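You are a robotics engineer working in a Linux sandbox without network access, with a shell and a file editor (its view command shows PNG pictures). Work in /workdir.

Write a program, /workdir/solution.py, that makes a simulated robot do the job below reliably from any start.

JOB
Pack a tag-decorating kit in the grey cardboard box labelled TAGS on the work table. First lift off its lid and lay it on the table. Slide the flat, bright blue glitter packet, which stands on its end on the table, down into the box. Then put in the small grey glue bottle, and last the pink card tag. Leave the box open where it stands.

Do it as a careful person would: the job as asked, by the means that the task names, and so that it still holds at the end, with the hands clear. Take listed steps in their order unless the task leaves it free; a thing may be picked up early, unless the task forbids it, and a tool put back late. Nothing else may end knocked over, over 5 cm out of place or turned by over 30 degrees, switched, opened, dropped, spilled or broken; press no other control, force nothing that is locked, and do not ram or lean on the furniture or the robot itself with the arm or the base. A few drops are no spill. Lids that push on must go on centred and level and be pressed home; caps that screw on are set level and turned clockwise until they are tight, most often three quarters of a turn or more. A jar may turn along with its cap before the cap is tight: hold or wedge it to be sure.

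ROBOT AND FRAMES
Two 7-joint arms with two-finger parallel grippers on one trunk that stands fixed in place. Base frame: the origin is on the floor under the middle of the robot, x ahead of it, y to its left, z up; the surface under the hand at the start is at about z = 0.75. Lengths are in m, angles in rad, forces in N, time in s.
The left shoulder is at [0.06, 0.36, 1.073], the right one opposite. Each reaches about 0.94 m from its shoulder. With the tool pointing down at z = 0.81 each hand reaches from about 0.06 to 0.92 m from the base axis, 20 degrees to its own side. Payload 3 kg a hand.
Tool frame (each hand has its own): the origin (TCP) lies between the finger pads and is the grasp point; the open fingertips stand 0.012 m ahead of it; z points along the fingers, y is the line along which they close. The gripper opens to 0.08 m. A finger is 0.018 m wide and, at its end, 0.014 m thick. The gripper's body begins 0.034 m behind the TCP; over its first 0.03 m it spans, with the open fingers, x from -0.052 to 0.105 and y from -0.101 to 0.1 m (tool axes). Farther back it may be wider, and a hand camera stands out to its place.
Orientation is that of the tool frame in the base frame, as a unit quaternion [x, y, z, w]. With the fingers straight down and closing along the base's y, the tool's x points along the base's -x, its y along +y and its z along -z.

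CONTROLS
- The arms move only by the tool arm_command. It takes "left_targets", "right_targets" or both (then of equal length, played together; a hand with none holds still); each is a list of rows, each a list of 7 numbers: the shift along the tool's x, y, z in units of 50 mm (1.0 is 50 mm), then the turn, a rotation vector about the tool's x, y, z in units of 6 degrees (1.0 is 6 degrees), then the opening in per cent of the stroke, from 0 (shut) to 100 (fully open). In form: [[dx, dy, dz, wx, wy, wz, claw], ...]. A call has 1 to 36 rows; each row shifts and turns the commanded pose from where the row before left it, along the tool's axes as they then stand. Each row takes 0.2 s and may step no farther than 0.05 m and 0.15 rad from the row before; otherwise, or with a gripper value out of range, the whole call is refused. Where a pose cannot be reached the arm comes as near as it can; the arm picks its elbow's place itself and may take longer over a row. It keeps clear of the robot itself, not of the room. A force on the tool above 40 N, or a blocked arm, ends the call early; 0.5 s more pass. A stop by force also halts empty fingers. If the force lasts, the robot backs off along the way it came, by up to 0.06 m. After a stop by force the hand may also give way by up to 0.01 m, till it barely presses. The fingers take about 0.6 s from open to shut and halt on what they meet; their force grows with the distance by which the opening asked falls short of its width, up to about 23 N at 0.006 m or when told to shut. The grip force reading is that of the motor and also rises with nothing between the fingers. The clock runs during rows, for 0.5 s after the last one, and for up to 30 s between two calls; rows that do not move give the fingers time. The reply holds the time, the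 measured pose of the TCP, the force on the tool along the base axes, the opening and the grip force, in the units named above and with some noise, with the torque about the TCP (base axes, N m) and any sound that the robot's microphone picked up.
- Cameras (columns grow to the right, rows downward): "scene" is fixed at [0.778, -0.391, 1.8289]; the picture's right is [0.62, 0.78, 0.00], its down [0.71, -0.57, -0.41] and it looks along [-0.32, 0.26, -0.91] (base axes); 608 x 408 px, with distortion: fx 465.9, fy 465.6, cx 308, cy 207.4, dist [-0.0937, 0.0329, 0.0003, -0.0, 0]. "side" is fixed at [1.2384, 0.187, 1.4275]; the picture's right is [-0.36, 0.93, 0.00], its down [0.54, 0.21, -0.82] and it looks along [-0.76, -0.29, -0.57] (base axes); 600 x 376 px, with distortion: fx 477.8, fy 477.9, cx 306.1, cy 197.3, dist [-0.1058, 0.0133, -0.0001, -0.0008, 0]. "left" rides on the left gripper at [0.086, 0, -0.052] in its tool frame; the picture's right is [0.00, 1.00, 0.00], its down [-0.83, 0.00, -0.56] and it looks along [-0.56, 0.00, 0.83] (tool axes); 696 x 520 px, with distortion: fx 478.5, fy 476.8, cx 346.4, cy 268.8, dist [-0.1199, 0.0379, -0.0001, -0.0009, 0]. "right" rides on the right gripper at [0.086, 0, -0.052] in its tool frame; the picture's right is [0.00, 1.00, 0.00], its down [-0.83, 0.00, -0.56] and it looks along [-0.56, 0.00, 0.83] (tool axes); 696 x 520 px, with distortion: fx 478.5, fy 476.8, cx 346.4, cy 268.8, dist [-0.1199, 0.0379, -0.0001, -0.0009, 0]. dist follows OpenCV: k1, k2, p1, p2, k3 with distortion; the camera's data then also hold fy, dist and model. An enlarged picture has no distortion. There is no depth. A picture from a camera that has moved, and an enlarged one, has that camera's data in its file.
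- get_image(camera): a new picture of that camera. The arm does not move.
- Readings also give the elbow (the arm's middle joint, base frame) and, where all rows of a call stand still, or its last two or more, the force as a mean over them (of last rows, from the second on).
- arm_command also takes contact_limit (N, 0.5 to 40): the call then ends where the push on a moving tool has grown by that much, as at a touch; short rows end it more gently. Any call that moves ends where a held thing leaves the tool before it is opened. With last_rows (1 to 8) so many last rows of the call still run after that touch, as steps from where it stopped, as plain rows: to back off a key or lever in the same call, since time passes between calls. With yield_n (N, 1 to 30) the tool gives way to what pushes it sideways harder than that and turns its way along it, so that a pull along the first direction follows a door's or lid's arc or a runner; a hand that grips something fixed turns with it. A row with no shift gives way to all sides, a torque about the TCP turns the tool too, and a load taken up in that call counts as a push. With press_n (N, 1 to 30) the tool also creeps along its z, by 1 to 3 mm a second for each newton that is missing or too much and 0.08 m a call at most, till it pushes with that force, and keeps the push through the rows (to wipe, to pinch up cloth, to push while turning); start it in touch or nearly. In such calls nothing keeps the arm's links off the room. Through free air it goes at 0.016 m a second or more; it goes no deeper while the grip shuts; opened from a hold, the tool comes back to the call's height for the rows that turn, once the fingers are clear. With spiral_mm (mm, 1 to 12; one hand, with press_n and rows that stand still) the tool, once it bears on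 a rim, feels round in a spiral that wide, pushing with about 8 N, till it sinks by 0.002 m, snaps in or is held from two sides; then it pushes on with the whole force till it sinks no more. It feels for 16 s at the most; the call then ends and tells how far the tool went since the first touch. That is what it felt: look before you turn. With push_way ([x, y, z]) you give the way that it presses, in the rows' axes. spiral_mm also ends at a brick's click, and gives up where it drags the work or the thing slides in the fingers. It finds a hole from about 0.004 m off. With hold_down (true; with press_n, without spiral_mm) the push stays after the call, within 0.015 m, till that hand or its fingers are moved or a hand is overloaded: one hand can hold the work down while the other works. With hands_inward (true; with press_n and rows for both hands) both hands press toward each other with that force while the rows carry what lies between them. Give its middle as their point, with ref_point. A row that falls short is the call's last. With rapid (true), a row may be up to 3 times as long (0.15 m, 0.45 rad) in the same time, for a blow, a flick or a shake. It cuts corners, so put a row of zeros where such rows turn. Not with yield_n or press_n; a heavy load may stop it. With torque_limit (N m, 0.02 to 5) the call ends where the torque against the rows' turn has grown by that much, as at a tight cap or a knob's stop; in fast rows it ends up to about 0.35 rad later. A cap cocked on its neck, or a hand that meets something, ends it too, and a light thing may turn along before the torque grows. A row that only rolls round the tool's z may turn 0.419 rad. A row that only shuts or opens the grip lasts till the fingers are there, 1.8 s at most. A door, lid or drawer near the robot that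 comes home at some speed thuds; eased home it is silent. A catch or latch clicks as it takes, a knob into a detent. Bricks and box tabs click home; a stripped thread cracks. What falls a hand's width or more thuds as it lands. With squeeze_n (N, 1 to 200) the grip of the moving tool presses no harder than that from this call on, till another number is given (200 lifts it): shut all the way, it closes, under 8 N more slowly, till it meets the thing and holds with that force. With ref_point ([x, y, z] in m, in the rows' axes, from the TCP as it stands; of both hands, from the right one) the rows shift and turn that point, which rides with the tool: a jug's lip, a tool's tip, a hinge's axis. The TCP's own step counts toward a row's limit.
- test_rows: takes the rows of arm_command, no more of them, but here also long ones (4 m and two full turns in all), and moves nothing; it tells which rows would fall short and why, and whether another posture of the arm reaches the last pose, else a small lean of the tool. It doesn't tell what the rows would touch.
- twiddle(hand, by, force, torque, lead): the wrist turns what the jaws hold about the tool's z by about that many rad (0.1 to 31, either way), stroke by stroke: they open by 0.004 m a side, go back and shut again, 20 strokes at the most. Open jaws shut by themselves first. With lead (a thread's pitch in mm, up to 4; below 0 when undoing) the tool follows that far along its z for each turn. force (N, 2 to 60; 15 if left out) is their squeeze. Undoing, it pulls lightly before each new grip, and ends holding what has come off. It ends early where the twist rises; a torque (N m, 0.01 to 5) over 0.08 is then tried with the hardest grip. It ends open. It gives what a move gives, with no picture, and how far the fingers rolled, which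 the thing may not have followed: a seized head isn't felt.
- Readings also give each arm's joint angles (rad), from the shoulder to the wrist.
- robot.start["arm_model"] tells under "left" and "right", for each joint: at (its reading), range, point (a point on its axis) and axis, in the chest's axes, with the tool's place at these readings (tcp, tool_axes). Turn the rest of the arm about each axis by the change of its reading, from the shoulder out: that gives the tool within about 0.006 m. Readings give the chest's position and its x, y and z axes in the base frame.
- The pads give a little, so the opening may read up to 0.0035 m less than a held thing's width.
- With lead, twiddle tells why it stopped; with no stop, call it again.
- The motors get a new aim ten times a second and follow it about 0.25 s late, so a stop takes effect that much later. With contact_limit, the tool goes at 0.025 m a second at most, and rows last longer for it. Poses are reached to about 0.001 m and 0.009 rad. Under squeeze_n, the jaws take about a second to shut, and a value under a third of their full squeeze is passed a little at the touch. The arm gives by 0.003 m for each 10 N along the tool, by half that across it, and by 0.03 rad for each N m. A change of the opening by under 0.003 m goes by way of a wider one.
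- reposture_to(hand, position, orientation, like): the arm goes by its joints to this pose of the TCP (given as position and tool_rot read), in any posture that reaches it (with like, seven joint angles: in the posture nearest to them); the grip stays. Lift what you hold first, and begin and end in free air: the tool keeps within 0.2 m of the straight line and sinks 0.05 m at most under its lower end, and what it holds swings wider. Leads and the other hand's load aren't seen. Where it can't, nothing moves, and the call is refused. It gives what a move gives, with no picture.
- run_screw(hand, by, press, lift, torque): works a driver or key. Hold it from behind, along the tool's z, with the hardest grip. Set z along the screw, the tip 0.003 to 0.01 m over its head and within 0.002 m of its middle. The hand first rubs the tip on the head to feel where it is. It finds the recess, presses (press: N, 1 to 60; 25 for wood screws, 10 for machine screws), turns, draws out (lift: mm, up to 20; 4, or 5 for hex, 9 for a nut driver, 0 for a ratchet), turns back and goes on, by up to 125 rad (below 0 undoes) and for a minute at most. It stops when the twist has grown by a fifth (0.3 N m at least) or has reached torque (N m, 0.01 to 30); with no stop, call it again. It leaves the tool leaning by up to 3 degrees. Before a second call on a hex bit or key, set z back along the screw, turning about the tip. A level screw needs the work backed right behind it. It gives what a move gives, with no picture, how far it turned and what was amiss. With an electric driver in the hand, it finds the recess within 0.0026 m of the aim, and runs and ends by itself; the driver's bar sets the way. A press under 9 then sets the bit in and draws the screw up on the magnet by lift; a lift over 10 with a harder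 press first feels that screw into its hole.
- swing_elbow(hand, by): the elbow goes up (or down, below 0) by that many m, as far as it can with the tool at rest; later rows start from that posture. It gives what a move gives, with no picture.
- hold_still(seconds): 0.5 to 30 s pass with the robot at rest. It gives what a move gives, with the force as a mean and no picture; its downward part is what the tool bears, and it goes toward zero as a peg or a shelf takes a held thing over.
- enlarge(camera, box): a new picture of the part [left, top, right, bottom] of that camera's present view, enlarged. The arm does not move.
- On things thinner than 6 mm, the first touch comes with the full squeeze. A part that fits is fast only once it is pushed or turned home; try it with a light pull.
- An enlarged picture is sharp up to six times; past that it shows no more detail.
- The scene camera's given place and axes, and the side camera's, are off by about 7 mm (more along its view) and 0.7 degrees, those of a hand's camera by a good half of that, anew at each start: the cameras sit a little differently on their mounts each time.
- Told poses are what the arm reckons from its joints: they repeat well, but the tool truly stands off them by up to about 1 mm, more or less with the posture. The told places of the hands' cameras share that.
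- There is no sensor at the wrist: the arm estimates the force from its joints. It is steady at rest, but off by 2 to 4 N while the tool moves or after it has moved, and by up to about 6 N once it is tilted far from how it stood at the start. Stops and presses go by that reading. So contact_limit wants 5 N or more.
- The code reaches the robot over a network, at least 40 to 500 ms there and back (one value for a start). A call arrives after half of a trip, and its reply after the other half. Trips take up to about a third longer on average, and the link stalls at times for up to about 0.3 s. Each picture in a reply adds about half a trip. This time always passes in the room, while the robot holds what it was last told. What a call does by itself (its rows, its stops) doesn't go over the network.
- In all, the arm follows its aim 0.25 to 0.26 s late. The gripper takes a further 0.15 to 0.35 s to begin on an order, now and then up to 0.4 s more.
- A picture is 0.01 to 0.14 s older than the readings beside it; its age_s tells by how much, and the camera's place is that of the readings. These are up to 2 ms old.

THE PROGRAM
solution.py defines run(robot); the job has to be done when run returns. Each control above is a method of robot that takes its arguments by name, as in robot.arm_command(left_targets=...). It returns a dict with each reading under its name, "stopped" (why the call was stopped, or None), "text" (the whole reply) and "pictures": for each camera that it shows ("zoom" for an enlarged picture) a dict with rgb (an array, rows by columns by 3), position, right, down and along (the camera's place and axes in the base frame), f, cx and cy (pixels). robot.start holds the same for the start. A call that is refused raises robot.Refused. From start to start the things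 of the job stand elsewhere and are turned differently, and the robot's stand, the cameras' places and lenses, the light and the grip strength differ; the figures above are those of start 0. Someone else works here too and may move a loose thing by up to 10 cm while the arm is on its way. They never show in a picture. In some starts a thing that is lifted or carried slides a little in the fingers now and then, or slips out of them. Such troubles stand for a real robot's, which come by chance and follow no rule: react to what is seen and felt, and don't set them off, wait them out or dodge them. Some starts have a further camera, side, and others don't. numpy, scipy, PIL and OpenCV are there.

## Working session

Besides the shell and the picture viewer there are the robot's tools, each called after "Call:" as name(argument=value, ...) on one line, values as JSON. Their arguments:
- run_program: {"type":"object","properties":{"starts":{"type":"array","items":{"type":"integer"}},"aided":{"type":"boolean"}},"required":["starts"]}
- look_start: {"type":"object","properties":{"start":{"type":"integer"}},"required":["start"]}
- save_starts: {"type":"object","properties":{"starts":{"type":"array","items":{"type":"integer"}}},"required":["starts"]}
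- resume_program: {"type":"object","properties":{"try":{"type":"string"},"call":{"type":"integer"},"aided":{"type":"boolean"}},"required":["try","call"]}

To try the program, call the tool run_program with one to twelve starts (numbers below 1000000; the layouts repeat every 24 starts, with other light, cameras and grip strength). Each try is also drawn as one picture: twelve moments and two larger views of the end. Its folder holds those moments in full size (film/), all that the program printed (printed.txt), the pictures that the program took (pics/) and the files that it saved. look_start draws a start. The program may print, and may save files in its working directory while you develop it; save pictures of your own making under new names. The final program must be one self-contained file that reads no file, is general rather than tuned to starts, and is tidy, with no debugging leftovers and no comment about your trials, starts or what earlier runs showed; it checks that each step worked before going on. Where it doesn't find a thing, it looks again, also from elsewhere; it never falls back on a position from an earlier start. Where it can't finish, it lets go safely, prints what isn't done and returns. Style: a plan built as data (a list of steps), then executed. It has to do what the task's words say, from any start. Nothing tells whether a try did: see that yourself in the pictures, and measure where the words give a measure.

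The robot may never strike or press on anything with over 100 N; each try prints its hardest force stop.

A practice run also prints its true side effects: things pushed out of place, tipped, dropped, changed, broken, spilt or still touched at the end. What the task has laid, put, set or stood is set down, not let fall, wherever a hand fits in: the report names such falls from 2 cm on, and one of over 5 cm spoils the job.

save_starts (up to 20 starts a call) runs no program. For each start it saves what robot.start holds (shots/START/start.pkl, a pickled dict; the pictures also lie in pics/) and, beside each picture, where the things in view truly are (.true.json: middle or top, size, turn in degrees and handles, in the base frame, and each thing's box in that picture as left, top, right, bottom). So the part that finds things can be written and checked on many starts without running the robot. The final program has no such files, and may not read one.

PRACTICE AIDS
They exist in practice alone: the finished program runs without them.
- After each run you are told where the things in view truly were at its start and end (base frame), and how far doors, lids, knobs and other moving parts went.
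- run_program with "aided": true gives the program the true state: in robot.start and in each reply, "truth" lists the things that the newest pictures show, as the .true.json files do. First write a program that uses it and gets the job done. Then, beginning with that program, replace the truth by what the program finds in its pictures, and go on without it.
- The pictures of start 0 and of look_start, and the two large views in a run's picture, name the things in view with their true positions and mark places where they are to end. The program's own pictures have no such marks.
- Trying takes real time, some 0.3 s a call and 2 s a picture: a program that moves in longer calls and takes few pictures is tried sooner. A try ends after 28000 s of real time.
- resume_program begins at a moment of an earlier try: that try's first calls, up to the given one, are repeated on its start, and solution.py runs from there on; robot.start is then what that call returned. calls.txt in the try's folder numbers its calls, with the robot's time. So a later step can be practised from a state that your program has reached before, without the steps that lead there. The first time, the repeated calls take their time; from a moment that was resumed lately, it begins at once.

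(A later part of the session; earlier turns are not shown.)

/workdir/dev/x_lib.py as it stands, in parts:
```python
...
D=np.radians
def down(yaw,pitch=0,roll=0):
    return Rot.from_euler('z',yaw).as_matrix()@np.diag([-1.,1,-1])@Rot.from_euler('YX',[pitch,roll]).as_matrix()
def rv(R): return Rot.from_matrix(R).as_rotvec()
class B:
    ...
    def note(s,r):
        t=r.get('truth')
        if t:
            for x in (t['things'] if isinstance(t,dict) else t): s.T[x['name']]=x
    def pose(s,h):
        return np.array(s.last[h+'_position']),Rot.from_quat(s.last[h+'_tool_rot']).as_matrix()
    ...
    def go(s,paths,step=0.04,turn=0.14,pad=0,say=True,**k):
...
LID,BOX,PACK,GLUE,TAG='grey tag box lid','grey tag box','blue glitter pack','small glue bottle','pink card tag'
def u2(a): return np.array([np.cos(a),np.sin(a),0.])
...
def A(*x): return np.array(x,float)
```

View /workdir/pics/a.png

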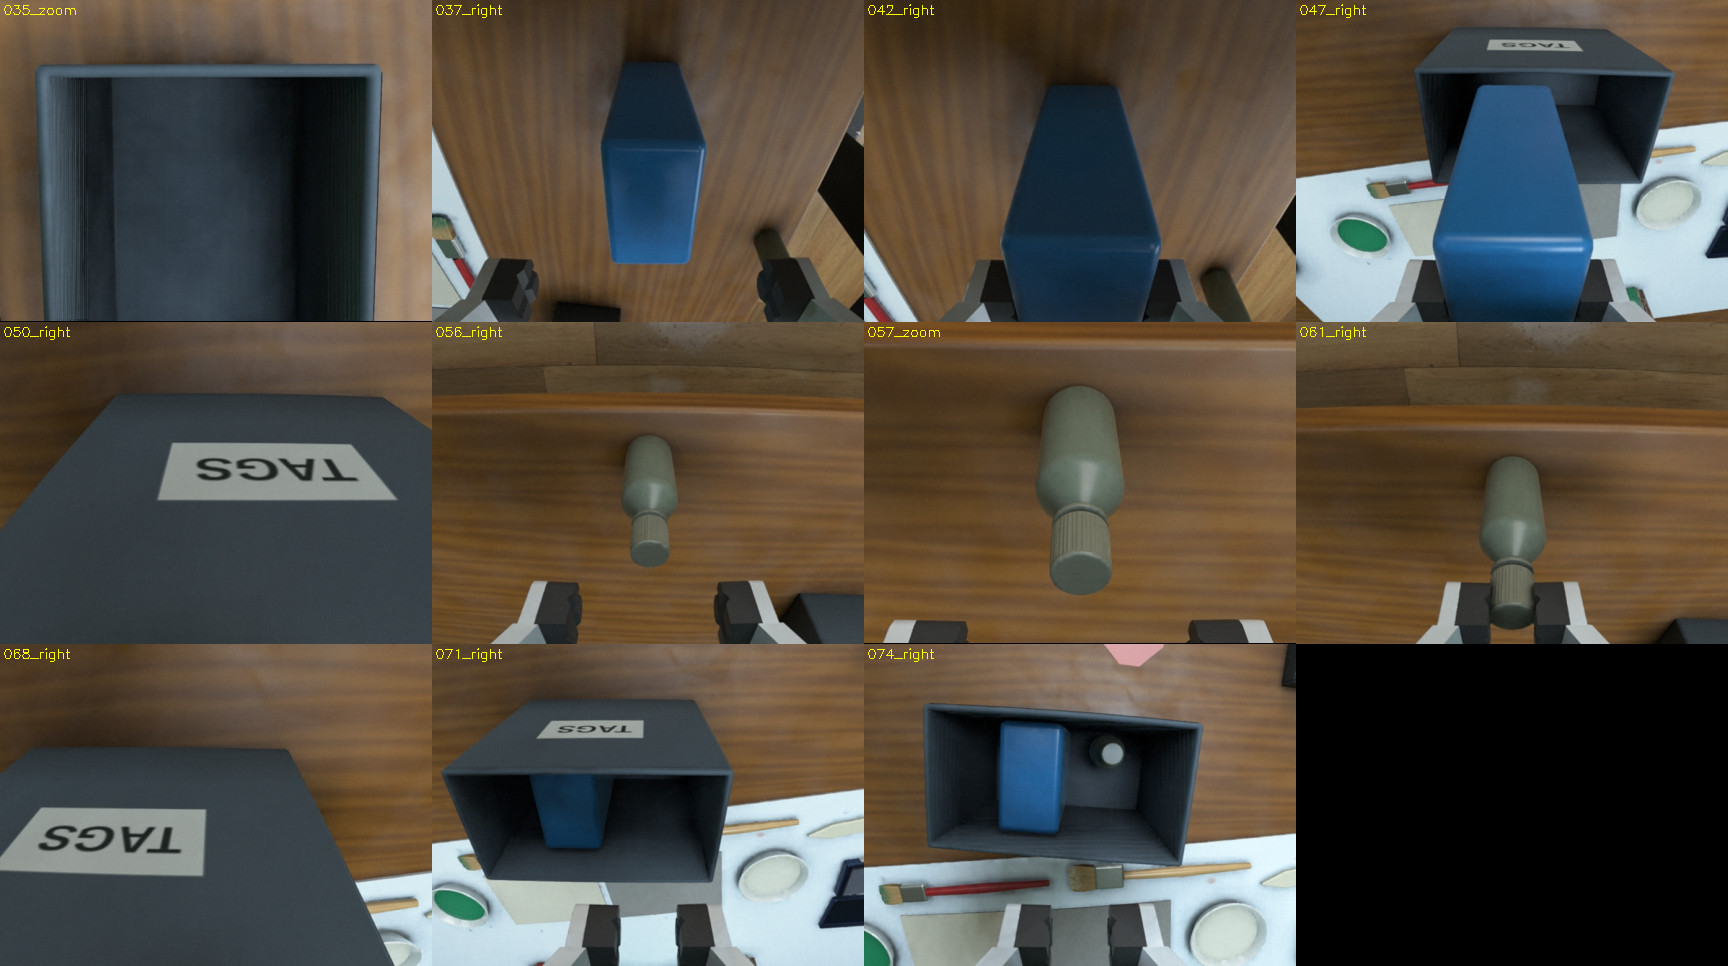

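```bash
cd /workdir; cat > dev/e5.py <<'E'
def rot(q): return Rot.from_euler('ZYX',[q[3],np.pi+q[4],q[5]]).as_matrix()
def rows(path):
    out=[]
    for a,b in zip(path,path[1:]):
        n=int(max(1,np.ceil(np.abs(b-a)[3:].max()/0.8))) if False else 3
        for i in range(n):
            p,q=a+(b-a)*i/n,a+(b-a)*(i+1)/n; R=rot(p)
            out.append([*map(float,R.T@(q-p)[:3]/0.05),*map(float,rv(R.T@rot(q))/D(6)),55.])
    return out
def hold(c,ang,half,tilt,h):
    yaw=ang-np.pi if h=='left' else ang+np.pi
    q=A(0,0,0,yaw,-tilt,0); q[:3]=c+u2(ang)*half-rot(q)@A(-0.009,0,0.012); return q
def run(robot):
    b=B(robot); b.go({'left':[(A(0.45,0.35,1.1),down(0))],'right':[(A(0.45,-0.35,1.1),down(0))]})
    st={'left':A(0.45,0.35,1.1,0,0,0),'right':A(0.45,-0.35,1.1,0,0,0)}; res=[]
    for half in (0.08,0.0455):
      for x,y in ((0.45,-0.33),(0.65,-0.33),(0.45,-0.05),(0.65,-0.05)):
        for be in (30,60,90,120,150):
            line=[]
            for tl,tr in ((5,5),(18,18),(40,18),(55,18)):
                c=A(x,y,0.877); k={}
                for h,ang,t in (('left',D(be),tl),('right',D(be-180),tr)):
                    k[h+'_targets']=rows([st[h],hold(c+Z*0.09,ang,half+0.05,D(t),h),hold(c,ang,half+0.01,D(t),h),hold(c,ang,half,D(t),h),hold(c+Z*0.08,ang,half,D(t),h)])
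                t=robot.test_rows(**k)['text']; res.append((half,x,y,be,tl,tr,t))
                import re
                line.append('ok' if 'every row' in t else '/'.join(l[0].upper()+re.search(r'\(row (\d+): (\S+ \S+ \S+ ?\w*)',l).group(0)[5:].replace('the ','')[:22] for l in t.split('\n') if '(row' in l))
            print(half,x,y,be,*line,sep=' | ')
    pickle.dump(res,open('res.pkl','wb'))
E
cat dev/x_lib.py dev/e5.py > solution.py
```

```text
(no output)
```

Call:
run_program(starts=[2], aided=true)

```text
start 2: the program ran to its end; ended at 75 s after 161 calls; force stops 0; side effects: none; picture: runs/011_start2/film.png
truly, at the start (base frame, m): grey tag box lid middle [0.635, 0.015, 0.882], turned -96.0 degrees; work table top [0.83, -0.1, 0.75], turned -90.0 degrees; blue glitter pack middle [0.571, -0.33, 0.806], turned -86.0 degrees; small glue bottle middle [0.441, -0.199, 0.792], turned -150.0 degrees; pink card tag middle [0.491, 0.068, 0.75], turned -52.0 degrees; grey tag box middle [0.635, 0.015, 0.82], turned -96.0 degrees
truly, at the end (base frame, m): grey tag box lid middle [0.635, 0.015, 0.882], turned -96.0 degrees; work table top [0.83, -0.1, 0.75], turned -90.0 degrees; blue glitter pack middle [0.571, -0.33, 0.806], turned -86.0 degrees; small glue bottle middle [0.441, -0.199, 0.792], turned -150.0 degrees; pink card tag middle [0.491, 0.068, 0.75], turned -52.0 degrees; blue glued book block middle [0.553, 0.56, 0.786], turned 3.0 degrees; rust glued book block middle [0.55, 0.56, 0.762], turned 0.0 degrees; rubber stamp middle [0.705, 0.495, 0.789], turned -90.0 degrees
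0.08 | 0.45 | -0.33 | 60 | ok | ok | ok | ok
0.08 | 0.45 | -0.33 | 90 | ok | ok | ok | ok
0.08 | 0.45 | -0.33 | 120 | ok | ok | ok | ok
0.08 | 0.45 | -0.33 | 150 | L10: arm would meet | ok | ok | ok
0.08 | 0.65 | -0.33 | 30 | L3: arm is stretched | L3: arm is stretched | L3: arm is stretched | L3: arm is stretched
0.08 | 0.65 | -0.33 | 60 | L3: arm is stretched | L3: arm is stretched | L3: arm is stretched | L3: arm is stretched
0.08 | 0.65 | -0.33 | 90 | L5: arm is stretched | ok | ok | ok
0.08 | 0.65 | -0.33 | 120 | ok | ok | ok | ok
0.08 | 0.65 | -0.33 | 150 | L5: arm would meet | ok | ok | ok
0.08 | 0.45 | -0.05 | 30 | ok | ok | ok | ok
0.08 | 0.45 | -0.05 | 60 | ok | ok | ok | ok
0.08 | 0.45 | -0.05 | 90 | ok | ok | ok | ok
0.08 | 0.45 | -0.05 | 120 | ok | ok | ok | ok
0.08 | 0.45 | -0.05 | 150 | ok | ok | ok | ok
0.08 | 0.65 | -0.05 | 30 | ok | L3: arm is stretched | L3: arm is stretched | L3: arm is stretched
0.08 | 0.65 | -0.05 | 60 | ok | ok | ok | ok
0.08 | 0.65 | -0.05 | 90 | ok | ok | ok | ok
0.08 | 0.65 | -0.05 | 120 | ok | ok | ok | ok
0.08 | 0.65 | -0.05 | 150 | ok | ok | ok | ok
0.0455 | 0.45 | -0.33 | 30 | L3: arm is stretched | L3: arm is stretched | L3: arm is stretched | L3: arm is stretched
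0.0455 | 0.45 | -0.33 | 60 | ok | ok | ok | ok
0.0455 | 0.45 | -0.33 | 90 | ok | ok | ok | ok
0.0455 | 0.45 | -0.33 | 120 | L5: arm would meet | ok | ok | ok
0.0455 | 0.45 | -0.33 | 150 | L3: arm would meet | ok | ok | ok
0.0455 | 0.65 | -0.33 | 30 | L3: arm is stretched | L3: arm is stretched | L3: arm is stretched | L3: arm is stretched
0.0455 | 0.65 | -0.33 | 60 | L3: arm is stretched | L3: arm is stretched | L3: arm is stretched | L3: arm is stretched
0.0455 | 0.65 | -0.33 | 90 | L3: arm is stretched | L6: arm is stretched | ok | ok
0.0455 | 0.65 | -0.33 | 120 | L5: arm would meet | ok | ok | ok
0.0455 | 0.65 | -0.33 | 150 | L5: arm is stretched/R7: arm would meet | L12: arm would meet | ok | ok
0.0455 | 0.45 | -0.05 | 30 | ok | ok | ok | ok
0.0455 | 0.45 | -0.05 | 60 | ok | ok | ok | ok
0.0455 | 0.45 | -0.05 | 90 | ok | ok | ok | ok
0.0455 | 0.45 | -0.05 | 120 | ok | ok | ok | ok
0.0455 | 0.45 | -0.05 | 150 | L5: arm would meet | ok | ok | ok
0.0455 | 0.65 | -0.05 | 30 | ok | L3: arm is stretched | L3: arm is stretched | L3: arm is stretched
0.0455 | 0.65 | -0.05 | 60 | ok | ok | ok | ok
0.0455 | 0.65 | -0.05 | 90 | ok | ok | ok | ok
0.0455 | 0.65 | -0.05 | 120 | ok | ok | ok | ok
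0.0455 | 0.65 | -0.05 | 150 | L5: arm would meet | ok | ok | ok
```

```bash
cd /workdir; cat > dev/e6.py <<'E'
def rot(q): return Rot.from_euler('ZYX',[q[3],np.pi+q[4],q[5]]).as_matrix()
SH={'left':A(0.06,0.36,1.073),'right':A(0.06,-0.36,1.073)}
def reach(h,q):
    z=rot(q)[:,2]; d=SH[h]-(q[:3]-0.207*z); ax=d@z; return np.hypot(ax,np.linalg.norm(d-ax*z)-0.088)
def look(T,d,yaw,pitch):
    q=A(0,0,0,yaw,pitch,0); R=rot(q); q[:3]=T-d*R@A(-0.56,0,0.83)-R@A(0.086,0,-0.052); return q
def run(robot):
    b=B(robot); data=[]; cur={h:A(*robot.start[h+'_position'],0,0,0) for h in SH}
    def go(**k):
        b.go({h:[((cur[h]+(q-cur[h])*t)[:3],rot(cur[h]+(q-cur[h])*t)) for t in (0.33,0.66,1)] for h,q in k.items()},say=False); cur.update(k)
        if b.last['stopped']: print(b.last['stopped'])
    def snap(h,tag):
        r=robot.get_image(camera=h); b.note(r); P=r['pictures'][h]
        data.append(dict(hand=h,tag=tag,P=P,pose=b.pose(h),truth=r['truth'],opening=b.last[h+'_opening']))
    go(left=A(0.4,0.12,1.2,0,0,0),right=A(0.4,-0.5,1.2,0,0,0)); snap('left','survey'); snap('right','survey')
    go(left=A(0.4,0.42,1.2,0,0,0),right=A(0.4,-0.17,1.2,0,0,0)); snap('left','survey'); snap('right','survey')
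    go(left=A(0.35,0.55,1.15,0,0,0))
    for h,n,z,ds in (('right',BOX,0.83,(0.3,0.36,0.3)),('left',TAG,0.75,(0.28,0.36,0.28))):
        T=A(*b.T[n]['centre']); T[2]=z; az=np.arctan2(*(T-SH[h])[1::-1])
        for dy,d,pit in zip((-85,0,85),ds,(10,20,10)):
            for k in np.linspace(1,0.3,8):
                q=look(T,d,az+D(dy)*k,D(pit)*k)
                if reach(h,q)<0.69: break
            go(**{h:q}); snap(h,'cal')
        if h=='right':
            t=b.T[PACK]; y=(D(t['yaw'])+np.pi/2)%np.pi-np.pi/2
            go(right=A(*t['centre'][:2],0.93,y,0,0)); snap(h,'pack')
            t=b.T[GLUE]; go(right=A(t['centre'][0]-0.03,t['centre'][1]-0.03,0.93,0.7,0,0)); snap(h,'glue')
            go(right=A(0.35,-0.55,1.15,0,0,0))
    pickle.dump(data,open('data.pkl','wb'))
E
cat dev/x_lib.py dev/e6.py > solution.py
```

```text
(no output)
```

Call:
run_program(starts=[24,25,26,27,28,29,30,31,32,33,34,35], aided=true)

```text
start 24: the program ran to its end; ended at 47 s after 24 calls; force stops 0; side effects: none; picture: runs/012_start24/film.png
truly, at the start (base frame, m): grey tag box lid middle [0.552, -0.053, 0.882], turned -132.0 degrees; work table top [0.78, -0.05, 0.75], turned -90.0 degrees; blue glitter pack middle [0.443, -0.561, 0.806], turned 105.0 degrees; small glue bottle middle [0.589, 0.207, 0.792], turned 44.0 degrees; pink card tag middle [0.585, 0.109, 0.75], turned 146.0 degrees; grey tag box middle [0.552, -0.053, 0.82], turned -132.0 degrees
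truly, at the end (base frame, m): grey tag box lid middle [0.552, -0.053, 0.882], turned -132.0 degrees; work table top [0.78, -0.05, 0.75], turned -90.0 degrees; blue glitter pack middle [0.443, -0.561, 0.806], turned 105.0 degrees; small glue bottle middle [0.589, 0.207, 0.792], turned 44.0 degrees; pink card tag middle [0.585, 0.109, 0.75], turned 146.0 degrees; grey tag box middle [0.552, -0.053, 0.82], turned -132.0 degrees; wooden paste brush middle [0.7, 0.16, 0.758], turned -88.0 degrees; red flat brush middle [0.714, -0.06, 0.758], turned -86.0 degrees; grey cover board middle [0.795, 0.1, 0.754], turned -87.0 degrees; paste dish middle [0.78, 0.24, 0.762], turned -90.0 degrees; cream cover board middle [0.802, -0.063, 0.754], turned -87.0 degrees; bone folder middle [0.71, 0.351, 0.756], turned -82.0 degrees; white mount board middle [0.907, 0.034, 0.751], turned -87.0 degrees; green paint dish middle [0.8, -0.2, 0.762], turned -90.0 degrees; ink pad middle [0.8, 0.39, 0.76], turned -87.0 degrees; wide green page middle [1.009, 0.138, 0.907], turned to 15.0 degrees (shut 156.0, open 15.0)
truly, parts that move: pink and orange flap turns from 0 (shut) to 180 (open) degrees: 0 at the start, 0 to 0 on the way, 0 at the end; rust orange flap turns from 0 (shut) to 180 (open) degrees: 0 at the start, 0 to 0 on the way, 0 at the end; punch lever turns from 0 (shut) to 13 (open) degrees: -0 at the start, -0 to -0 on the way, -0 at the end; wide green page turns from 156 (shut) to 15 (open) degrees: 15 at the start, 15 to 15 on the way, 15 at the end; magenta doily page turns from 155 (shut) to 13 (open) degrees: 13.3 at the start, 13.3 to 13.3 on the way, 13.3 at the end; front cover turns from 90 (shut) to 10 (open) degrees: 9.5 at the start, 9.5 to 9.5 on the way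, 9.5 at the end

start 25: the program ran to its end; ended at 36 s after 24 calls; force stops 0; side effects: none; picture: runs/012_start25/film.png
truly, at the start (base frame, m): grey tag box lid middle [0.579, -0.214, 0.882], turned 94.0 degrees; work table top [0.83, -0.05, 0.75], turned -90.0 degrees; blue glitter pack middle [0.471, -0.244, 0.806], turned -162.0 degrees; small glue bottle middle [0.61, 0.142, 0.792], turned -10.0 degrees; pink card tag middle [0.626, 0.309, 0.75], turned -32.0 degrees; grey tag box middle [0.579, -0.214, 0.82], turned 94.0 degrees; wooden paste brush middle [0.75, 0.16, 0.758], turned -88.0 degrees; bone folder middle [0.76, 0.351, 0.756], turned -82.0 degrees
truly, at the end (base frame, m): grey tag box lid middle [0.579, -0.214, 0.882], turned 94.0 degrees; work table top [0.83, -0.05, 0.75], turned -90.0 degrees; blue glitter pack middle [0.471, -0.244, 0.806], turned -162.0 degrees; small glue bottle middle [0.61, 0.142, 0.792], turned -10.0 degrees; pink card tag middle [0.626, 0.309, 0.75], turned -32.0 degrees; bone folder middle [0.76, 0.351, 0.756], turned -82.0 degrees; wooden paste brush middle [0.75, 0.16, 0.758], turned -88.0 degrees; paste dish middle [0.83, 0.24, 0.762], turned -90.0 degrees; ink pad middle [0.85, 0.39, 0.76], turned -87.0 degrees; rubber stamp middle [0.705, 0.545, 0.789], turned -90.0 degrees; grey cover board middle [0.845, 0.1, 0.754], turned -87.0 degrees; blue glued book block middle [0.553, 0.61, 0.786], turned 3.0 degrees; ink pad lid middle [0.935, 0.395, 0.757], turned -94.0 degrees; rust glued book block middle [0.55, 0.61, 0.762], turned 0.0 degrees; red flat brush middle [0.764, -0.06, 0.758], turned -86.0 degrees; index card middle [0.685, 0.65, 0.75], turned -90.0 degrees
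truly, parts that move: journal front cover turns from 90 (shut) to 0 (open) degrees: 88.7 at the start, 88.7 to 88.7 on the way, 88.7 at the end

start 26: the program ran to its end; ended at 45 s after 24 calls; force stops 0; side effects: none; picture: runs/012_start26/film.png
truly, at the start (base frame, m): grey tag box lid middle [0.635, 0.015, 0.882], turned -96.0 degrees; work table top [0.83, -0.1, 0.75], turned -90.0 degrees; blue glitter pack middle [0.571, -0.33, 0.806], turned -86.0 degrees; small glue bottle middle [0.441, -0.199, 0.792], turned -150.0 degrees; pink card tag middle [0.491, 0.068, 0.75], turned -52.0 degrees; grey tag box middle [0.635, 0.015, 0.82], turned -96.0 degrees
truly, at the end (base frame, m): grey tag box lid middle [0.635, 0.015, 0.882], turned -96.0 degrees; work table top [0.83, -0.1, 0.75], turned -90.0 degrees; blue glitter pack middle [0.571, -0.33, 0.806], turned -86.0 degrees; small glue bottle middle [0.441, -0.199, 0.792], turned -150.0 degrees; pink card tag middle [0.491, 0.068, 0.75], turned -52.0 degrees; grey tag box middle [0.635, 0.015, 0.82], turned -96.0 degrees; wooden paste brush middle [0.75, 0.11, 0.758], turned -88.0 degrees; red flat brush middle [0.764, -0.11, 0.758], turned -86.0 degrees; grey cover board middle [0.845, 0.05, 0.754], turned -87.0 degrees; paste dish middle [0.83, 0.19, 0.762], turned -90.0 degrees; bone folder middle [0.76, 0.301, 0.756], turned -82.0 degrees
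truly, parts that move: green fold-out flap turns from 0 (shut) to 180 (open) degrees: 0 at the start, 0 to 0 on the way, 0 at the end; narrow green page turns from 159 (shut) to 18 (open) degrees: 159 at the start, 159 to 159 on the way, 159 at the end; punch lever turns from 0 (shut) to 13 (open) degrees: -0 at the start, -0 to -0 on the way, -0 at the end

start 27: the program ran to its end; ended at 41 s after 24 calls; force stops 0; side effects: none; picture: runs/012_start27/film.png
truly, at the start (base frame, m): grey tag box lid middle [0.509, -0.17, 0.882], turned -39.0 degrees; work table top [0.83, -0.05, 0.75], turned -90.0 degrees; blue glitter pack middle [0.604, -0.345, 0.806], turned -166.0 degrees; small glue bottle middle [0.472, -0.026, 0.792], turned 91.0 degrees; pink card tag middle [0.47, 0.144, 0.75], turned -84.0 degrees; grey tag box middle [0.509, -0.17, 0.82], turned -39.0 degrees
truly, at the end (base frame, m): grey tag box lid middle [0.509, -0.17, 0.882], turned -39.0 degrees; work table top [0.83, -0.05, 0.75], turned -90.0 degrees; blue glitter pack middle [0.604, -0.345, 0.806], turned -166.0 degrees; grey box top [0.509, -0.17, 0.754], turned -39.0 degrees; small glue bottle middle [0.472, -0.026, 0.792], turned 91.0 degrees; pink card tag middle [0.47, 0.144, 0.75], turned -84.0 degrees; grey tag box middle [0.509, -0.17, 0.82], turned -39.0 degrees; wooden paste brush middle [0.75, 0.16, 0.758], turned -88.0 degrees; red flat brush middle [0.764, -0.06, 0.758], turned -86.0 degrees; bone folder middle [0.76, 0.351, 0.756], turned -82.0 degrees; grey cover board middle [0.845, 0.1, 0.754], turned -87.0 degrees; paste dish middle [0.83, 0.24, 0.762], turned -90.0 degrees
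truly, parts that move: punch lever turns from 0 (shut) to 13 (open) degrees: -0 at the start, -0 to -0 on the way, -0 at the end; punch pin slides from 0 (shut) to 9 (open) mm: 0 at the start, 0 to 0 on the way, 0 at the end

start 28: the program ran to its end; ended at 39 s after 24 calls; force stops 0; side effects: none; picture: runs/012_start28/film.png
truly, at the start (base frame, m): grey tag box lid middle [0.57, -0.245, 0.882], turned -133.0 degrees; work table top [0.83, -0.05, 0.75], turned -90.0 degrees; blue glitter pack middle [0.45, -0.265, 0.806], turned 91.0 degrees; small glue bottle middle [0.516, -0.055, 0.792], turned -157.0 degrees; pink card tag middle [0.625, 0.166, 0.75], turned -27.0 degrees; grey tag box middle [0.57, -0.245, 0.82], turned -133.0 degrees; wooden paste brush middle [0.75, 0.16, 0.758], turned -88.0 degrees
truly, at the end (base frame, m): grey tag box lid middle [0.57, -0.245, 0.882], turned -133.0 degrees; work table top [0.83, -0.05, 0.75], turned -90.0 degrees; blue glitter pack middle [0.45, -0.265, 0.806], turned 91.0 degrees; small glue bottle middle [0.516, -0.055, 0.792], turned -157.0 degrees; pink card tag middle [0.625, 0.166, 0.75], turned -27.0 degrees; wooden paste brush middle [0.75, 0.16, 0.758], turned -88.0 degrees; grey cover board middle [0.845, 0.1, 0.754], turned -87.0 degrees; paste dish middle [0.83, 0.24, 0.762], turned -90.0 degrees; red flat brush middle [0.764, -0.06, 0.758], turned -86.0 degrees; bone folder middle [0.76, 0.351, 0.756], turned -82.0 degrees; cream cover board middle [0.852, -0.063, 0.754], turned -87.0 degrees; ink pad middle [0.85, 0.39, 0.76], turned -87.0 degrees; grey tag box middle [0.57, -0.245, 0.82], turned -133.0 degrees; white mount board middle [0.957, 0.034, 0.751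], turned -87.0 degrees; green paint dish middle [0.85, -0.2, 0.762], turned -90.0 degrees

start 29: the program ran to its end; ended at 37 s after 24 calls; force stops 0; side effects: none; picture: runs/012_start29/film.png
truly, at the start (base frame, m): grey tag box lid middle [0.493, -0.083, 0.882], turned -160.0 degrees; work table top [0.83, -0.05, 0.75], turned -90.0 degrees; blue glitter pack middle [0.633, -0.278, 0.806], turned -122.0 degrees; small glue bottle middle [0.654, 0.082, 0.792], turned 65.0 degrees; pink card tag middle [0.463, 0.251, 0.75], turned 9.0 degrees; grey tag box middle [0.493, -0.083, 0.82], turned -160.0 degrees
truly, at the end (base frame, m): grey tag box lid middle [0.493, -0.083, 0.882], turned -160.0 degrees; work table top [0.83, -0.05, 0.75], turned -90.0 degrees; blue glitter pack middle [0.633, -0.278, 0.806], turned -122.0 degrees; small glue bottle middle [0.654, 0.082, 0.792], turned 65.0 degrees; pink card tag middle [0.463, 0.251, 0.75], turned 9.0 degrees; grey tag box middle [0.493, -0.083, 0.82], turned -160.0 degrees; wooden paste brush middle [0.75, 0.16, 0.758], turned -88.0 degrees; bone folder middle [0.76, 0.351, 0.756], turned -82.0 degrees; paste dish middle [0.83, 0.24, 0.762], turned -90.0 degrees; blue glued book block middle [0.553, 0.61, 0.786], turned 3.0 degrees; rust glued book block middle [0.55, 0.61, 0.762], turned 0.0 degrees; rubber stamp middle [0.705, 0.545, 0.789], turned -90.0 degrees
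truly, parts that move: narrow green page turns from 159 (shut) to 18 (open) degrees: 159 at the start, 159 to 159 on the way, 159 at the end

start 30: the program ran to its end; ended at 36 s after 24 calls; force stops 0; side effects: none; picture: runs/012_start30/film.png
truly, at the start (base frame, m): grey tag box lid middle [0.501, -0.105, 0.882], turned -105.0 degrees; work table top [0.83, -0.1, 0.75], turned -90.0 degrees; blue glitter pack middle [0.467, -0.246, 0.806], turned 46.0 degrees; small glue bottle middle [0.519, 0.216, 0.792], turned 29.0 degrees; pink card tag middle [0.563, 0.022, 0.75], turned 105.0 degrees
truly, at the end (base frame, m): grey tag box lid middle [0.501, -0.105, 0.882], turned -105.0 degrees; work table top [0.83, -0.1, 0.75], turned -90.0 degrees; blue glitter pack middle [0.467, -0.246, 0.806], turned 46.0 degrees; small glue bottle middle [0.519, 0.216, 0.792], turned 29.0 degrees; pink card tag middle [0.563, 0.022, 0.75], turned 105.0 degrees; grey tag box middle [0.501, -0.105, 0.82], turned -105.0 degrees; wooden paste brush middle [0.75, 0.11, 0.758], turned -88.0 degrees; red flat brush middle [0.764, -0.11, 0.758], turned -86.0 degrees; grey cover board middle [0.845, 0.05, 0.754], turned -87.0 degrees; cream cover board middle [0.852, -0.113, 0.754], turned -87.0 degrees; left table drawer middle [0.628, 0.25, 0.658], slid to 0.0 (shut 0.0, open 0.32); paste dish middle [0.83, 0.19, 0.762], turned -90.0 degrees; bone folder middle [0.76, 0.301, 0.756], turned -82.0 degrees; green paint dish middle [0.85, -0.25, 0.762], turned -90.0 degrees
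truly, parts that move: left table drawer slides from 0 (shut) to 320 (open) mm: 0 at the start, 0 to 0 on the way, 0 at the end

start 31: the program ran to its end; ended at 39 s after 24 calls; force stops 0; side effects: none; picture: runs/012_start31/film.png
truly, at the start (base frame, m): grey tag box lid middle [0.577, -0.128, 0.882], turned 59.0 degrees; work table top [0.88, -0.05, 0.75], turned -90.0 degrees; blue glitter pack middle [0.71, -0.402, 0.806], turned -9.0 degrees; small glue bottle middle [0.589, 0.126, 0.792], turned -148.0 degrees; pink card tag middle [0.622, 0.258, 0.75], turned -142.0 degrees; grey tag box middle [0.577, -0.128, 0.82], turned 59.0 degrees
truly, at the end (base frame, m): grey tag box lid middle [0.577, -0.128, 0.882], turned 59.0 degrees; work table top [0.88, -0.05, 0.75], turned -90.0 degrees; blue glitter pack middle [0.71, -0.402, 0.806], turned -9.0 degrees; small glue bottle middle [0.589, 0.126, 0.792], turned -148.0 degrees; pink card tag middle [0.622, 0.258, 0.75], turned -142.0 degrees; wooden paste brush middle [0.8, 0.16, 0.758], turned -88.0 degrees; bone folder middle [0.81, 0.351, 0.756], turned -82.0 degrees; paste dish middle [0.88, 0.24, 0.762], turned -90.0 degrees; grey cover board middle [0.895, 0.1, 0.754], turned -87.0 degrees; grey tag box middle [0.577, -0.128, 0.82], turned 59.0 degrees; ink pad middle [0.9, 0.39, 0.76], turned -87.0 degrees; rubber stamp middle [0.755, 0.545, 0.789], turned -90.0 degrees; red flat brush middle [0.814, -0.06, 0.758], turned -86.0 degrees; blue glued book block middle [0.603, 0.61, 0.786], turned 3.0 degrees; rust glued book block middle [0.6, 0.61, 0.762], turned 0.0 degrees; cream cover board middle [0.902, -0.063, 0.754], turned -87.0 degrees
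truly, parts that move: punch lever turns from 0 (shut) to 13 (open) degrees: -0 at the start, -0 to -0 on the way, -0 at the end; punch pin slides from 0 (shut) to 9 (open) mm: 0 at the start, 0 to 0 on the way, 0 at the end

start 32: the program ran to its end; ended at 40 s after 24 calls; force stops 0; side effects: none; picture: runs/012_start32/film.png
truly, at the start (base frame, m): grey tag box lid middle [0.671, 0.011, 0.882], turned 106.0 degrees; work table top [0.88, -0.05, 0.75], turned -90.0 degrees; blue glitter pack middle [0.506, -0.596, 0.806], turned 102.0 degrees; small glue bottle middle [0.515, 0.046, 0.792], turned -5.0 degrees; pink card tag middle [0.6, 0.227, 0.75], turned 130.0 degrees; grey tag box middle [0.671, 0.011, 0.82], turned 106.0 degrees
truly, at the end (base frame, m): grey tag box lid middle [0.671, 0.011, 0.882], turned 106.0 degrees; work table top [0.88, -0.05, 0.75], turned -90.0 degrees; blue glitter pack middle [0.506, -0.596, 0.806], turned 102.0 degrees; small glue bottle middle [0.515, 0.046, 0.792], turned -5.0 degrees; pink card tag middle [0.6, 0.227, 0.75], turned 130.0 degrees; grey tag box middle [0.671, 0.011, 0.82], turned 106.0 degrees; wooden paste brush middle [0.8, 0.16, 0.758], turned -88.0 degrees; bone folder middle [0.81, 0.351, 0.756], turned -82.0 degrees; paste dish middle [0.88, 0.24, 0.762], turned -90.0 degrees; grey cover board middle [0.895, 0.1, 0.754], turned -87.0 degrees; red flat brush middle [0.814, -0.06, 0.758], turned -86.0 degrees; ink pad middle [0.9, 0.39, 0.76], turned -87.0 degrees; rubber stamp middle [0.755, 0.545, 0.789], turned -90.0 degrees; cream cover board middle [0.902, -0.063, 0.754], turned -87.0 degrees; blue glued book block middle [0.603, 0.61, 0.786], turned 3.0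 degrees
truly, parts that move: rust orange flap turns from 0 (shut) to 180 (open) degrees: 0 at the start, 0 to 0 on the way, 0 at the end; dark page turns from 164 (shut) to 23 (open) degrees: 163.5 at the start, 163.5 to 163.5 on the way, 163.5 at the end; narrow green page turns from 159 (shut) to 18 (open) degrees: 159 at the start, 159 to 159 on the way, 159 at the end; punch lever turns from 0 (shut) to 13 (open) degrees: -0 at the start, -0 to -0 on the way, -0 at the end

start 33: the program ran to its end; ended at 41 s after 24 calls; force stops 0; side effects: none; picture: runs/012_start33/film.png
truly, at the start (base frame, m): grey tag box lid middle [0.477, -0.242, 0.882], turned 155.0 degrees; work table top [0.78, -0.05, 0.75], turned -90.0 degrees; blue glitter pack middle [0.471, -0.415, 0.806], turned -13.0 degrees; small glue bottle middle [0.375, 0.258, 0.792], turned 25.0 degrees; pink card tag middle [0.413, 0.076, 0.75], turned 115.0 degrees; wooden paste brush middle [0.7, 0.16, 0.758], turned -88.0 degrees; grey tag box middle [0.477, -0.242, 0.82], turned 155.0 degrees; grey cover board middle [0.795, 0.1, 0.754], turned -87.0 degrees; paste dish middle [0.78, 0.24, 0.762], turned -90.0 degrees; red flat brush middle [0.714, -0.06, 0.758], turned -86.0 degrees; bone folder middle [0.71, 0.351, 0.756], turned -82.0 degrees
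truly, at the end (base frame, m): grey tag box lid middle [0.477, -0.242, 0.882], turned 155.0 degrees; work table top [0.78, -0.05, 0.75], turned -90.0 degrees; blue glitter pack middle [0.471, -0.415, 0.806], turned -13.0 degrees; small glue bottle middle [0.375, 0.258, 0.792], turned 25.0 degrees; pink card tag middle [0.413, 0.076, 0.75], turned 115.0 degrees; grey tag box middle [0.477, -0.242, 0.82], turned 155.0 degrees; wooden paste brush middle [0.7, 0.16, 0.758], turned -88.0 degrees; red flat brush middle [0.714, -0.06, 0.758], turned -86.0 degrees
truly, parts that move: punch lever turns from 0 (shut) to 13 (open) degrees: -0 at the start, -0 to -0 on the way, -0 at the end

start 34: the program ran to its end; ended at 46 s after 24 calls; force stops 0; side effects: none; picture: runs/012_start34/film.png
truly, at the start (base frame, m): grey tag box lid middle [0.478, -0.109, 0.882], turned -126.0 degrees; work table top [0.78, -0.05, 0.75], turned -90.0 degrees; blue glitter pack middle [0.594, -0.376, 0.806], turned 179.0 degrees; small glue bottle middle [0.596, 0.107, 0.792], turned -103.0 degrees; pink card tag middle [0.458, 0.14, 0.75], turned -28.0 degrees; wooden paste brush middle [0.7, 0.16, 0.758], turned -88.0 degrees; grey tag box middle [0.478, -0.109, 0.82], turned -126.0 degrees
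truly, at the end (base frame, m): grey tag box lid middle [0.478, -0.109, 0.882], turned -126.0 degrees; work table top [0.78, -0.05, 0.75], turned -90.0 degrees; blue glitter pack middle [0.594, -0.376, 0.806], turned 179.0 degrees; small glue bottle middle [0.596, 0.107, 0.792], turned -103.0 degrees; pink card tag middle [0.458, 0.14, 0.75], turned -28.0 degrees; grey tag box middle [0.478, -0.109, 0.82], turned -126.0 degrees; wooden paste brush middle [0.7, 0.16, 0.758], turned -88.0 degrees; red flat brush middle [0.714, -0.06, 0.758], turned -86.0 degrees; grey cover board middle [0.795, 0.1, 0.754], turned -87.0 degrees; paste dish middle [0.78, 0.24, 0.762], turned -90.0 degrees; bone folder middle [0.71, 0.351, 0.756], turned -82.0 degrees; cream cover board middle [0.802, -0.063, 0.754], turned -87.0 degrees
truly, parts that move: punch lever turns from 0 (shut) to 13 (open) degrees: -0 at the start, -0 to -0 on the way, -0 at the end; punch pin slides from 0 (shut) to 9 (open) mm: 0 at the start, 0 to 0 on the way, 0 at the end

start 35: the program ran to its end; ended at 51 s after 24 calls; force stops 0; side effects: none; picture: runs/012_start35/film.png
truly, at the start (base frame, m): grey tag box lid middle [0.501, -0.313, 0.882], turned 42.0 degrees; work table top [0.83, -0.1, 0.75], turned -90.0 degrees; blue glitter pack middle [0.639, -0.291, 0.806], turned 7.0 degrees; small glue bottle middle [0.516, 0.227, 0.792], turned -74.0 degrees; pink card tag middle [0.609, 0.109, 0.75], turned 33.0 degrees; wooden paste brush middle [0.75, 0.11, 0.758], turned -88.0 degrees; grey tag box middle [0.501, -0.313, 0.82], turned 42.0 degrees; paste dish middle [0.83, 0.19, 0.762], turned -90.0 degrees; bone folder middle [0.76, 0.301, 0.756], turned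 -82.0 degrees; grey cover board middle [0.845, 0.05, 0.754], turned -87.0 degrees
truly, at the end (base frame, m): grey tag box lid middle [0.501, -0.313, 0.882], turned 42.0 degrees; work table top [0.83, -0.1, 0.75], turned -90.0 degrees; blue glitter pack middle [0.639, -0.291, 0.806], turned 7.0 degrees; small glue bottle middle [0.516, 0.227, 0.792], turned -74.0 degrees; pink card tag middle [0.609, 0.109, 0.75], turned 33.0 degrees; wooden paste brush middle [0.75, 0.11, 0.758], turned -88.0 degrees; grey cover board middle [0.845, 0.05, 0.754], turned -87.0 degrees; paste dish middle [0.83, 0.19, 0.762], turned -90.0 degrees; red flat brush middle [0.764, -0.11, 0.758], turned -86.0 degrees; bone folder middle [0.76, 0.301, 0.756], turned -82.0 degrees; cream cover board middle [0.852, -0.113, 0.754], turned -87.0 degrees; ink pad middle [0.85, 0.34, 0.76], turned -87.0 degrees; grey tag box middle [0.501, -0.313, 0.82], turned 42.0 degrees; white mount board middle [0.957, -0.016, 0.751], turned -87.0 degrees
truly, parts that move: wide green page turns from 156 (shut) to 15 (open) degrees: 15 at the start, 15 to 15 on the way, 15 at the end
```

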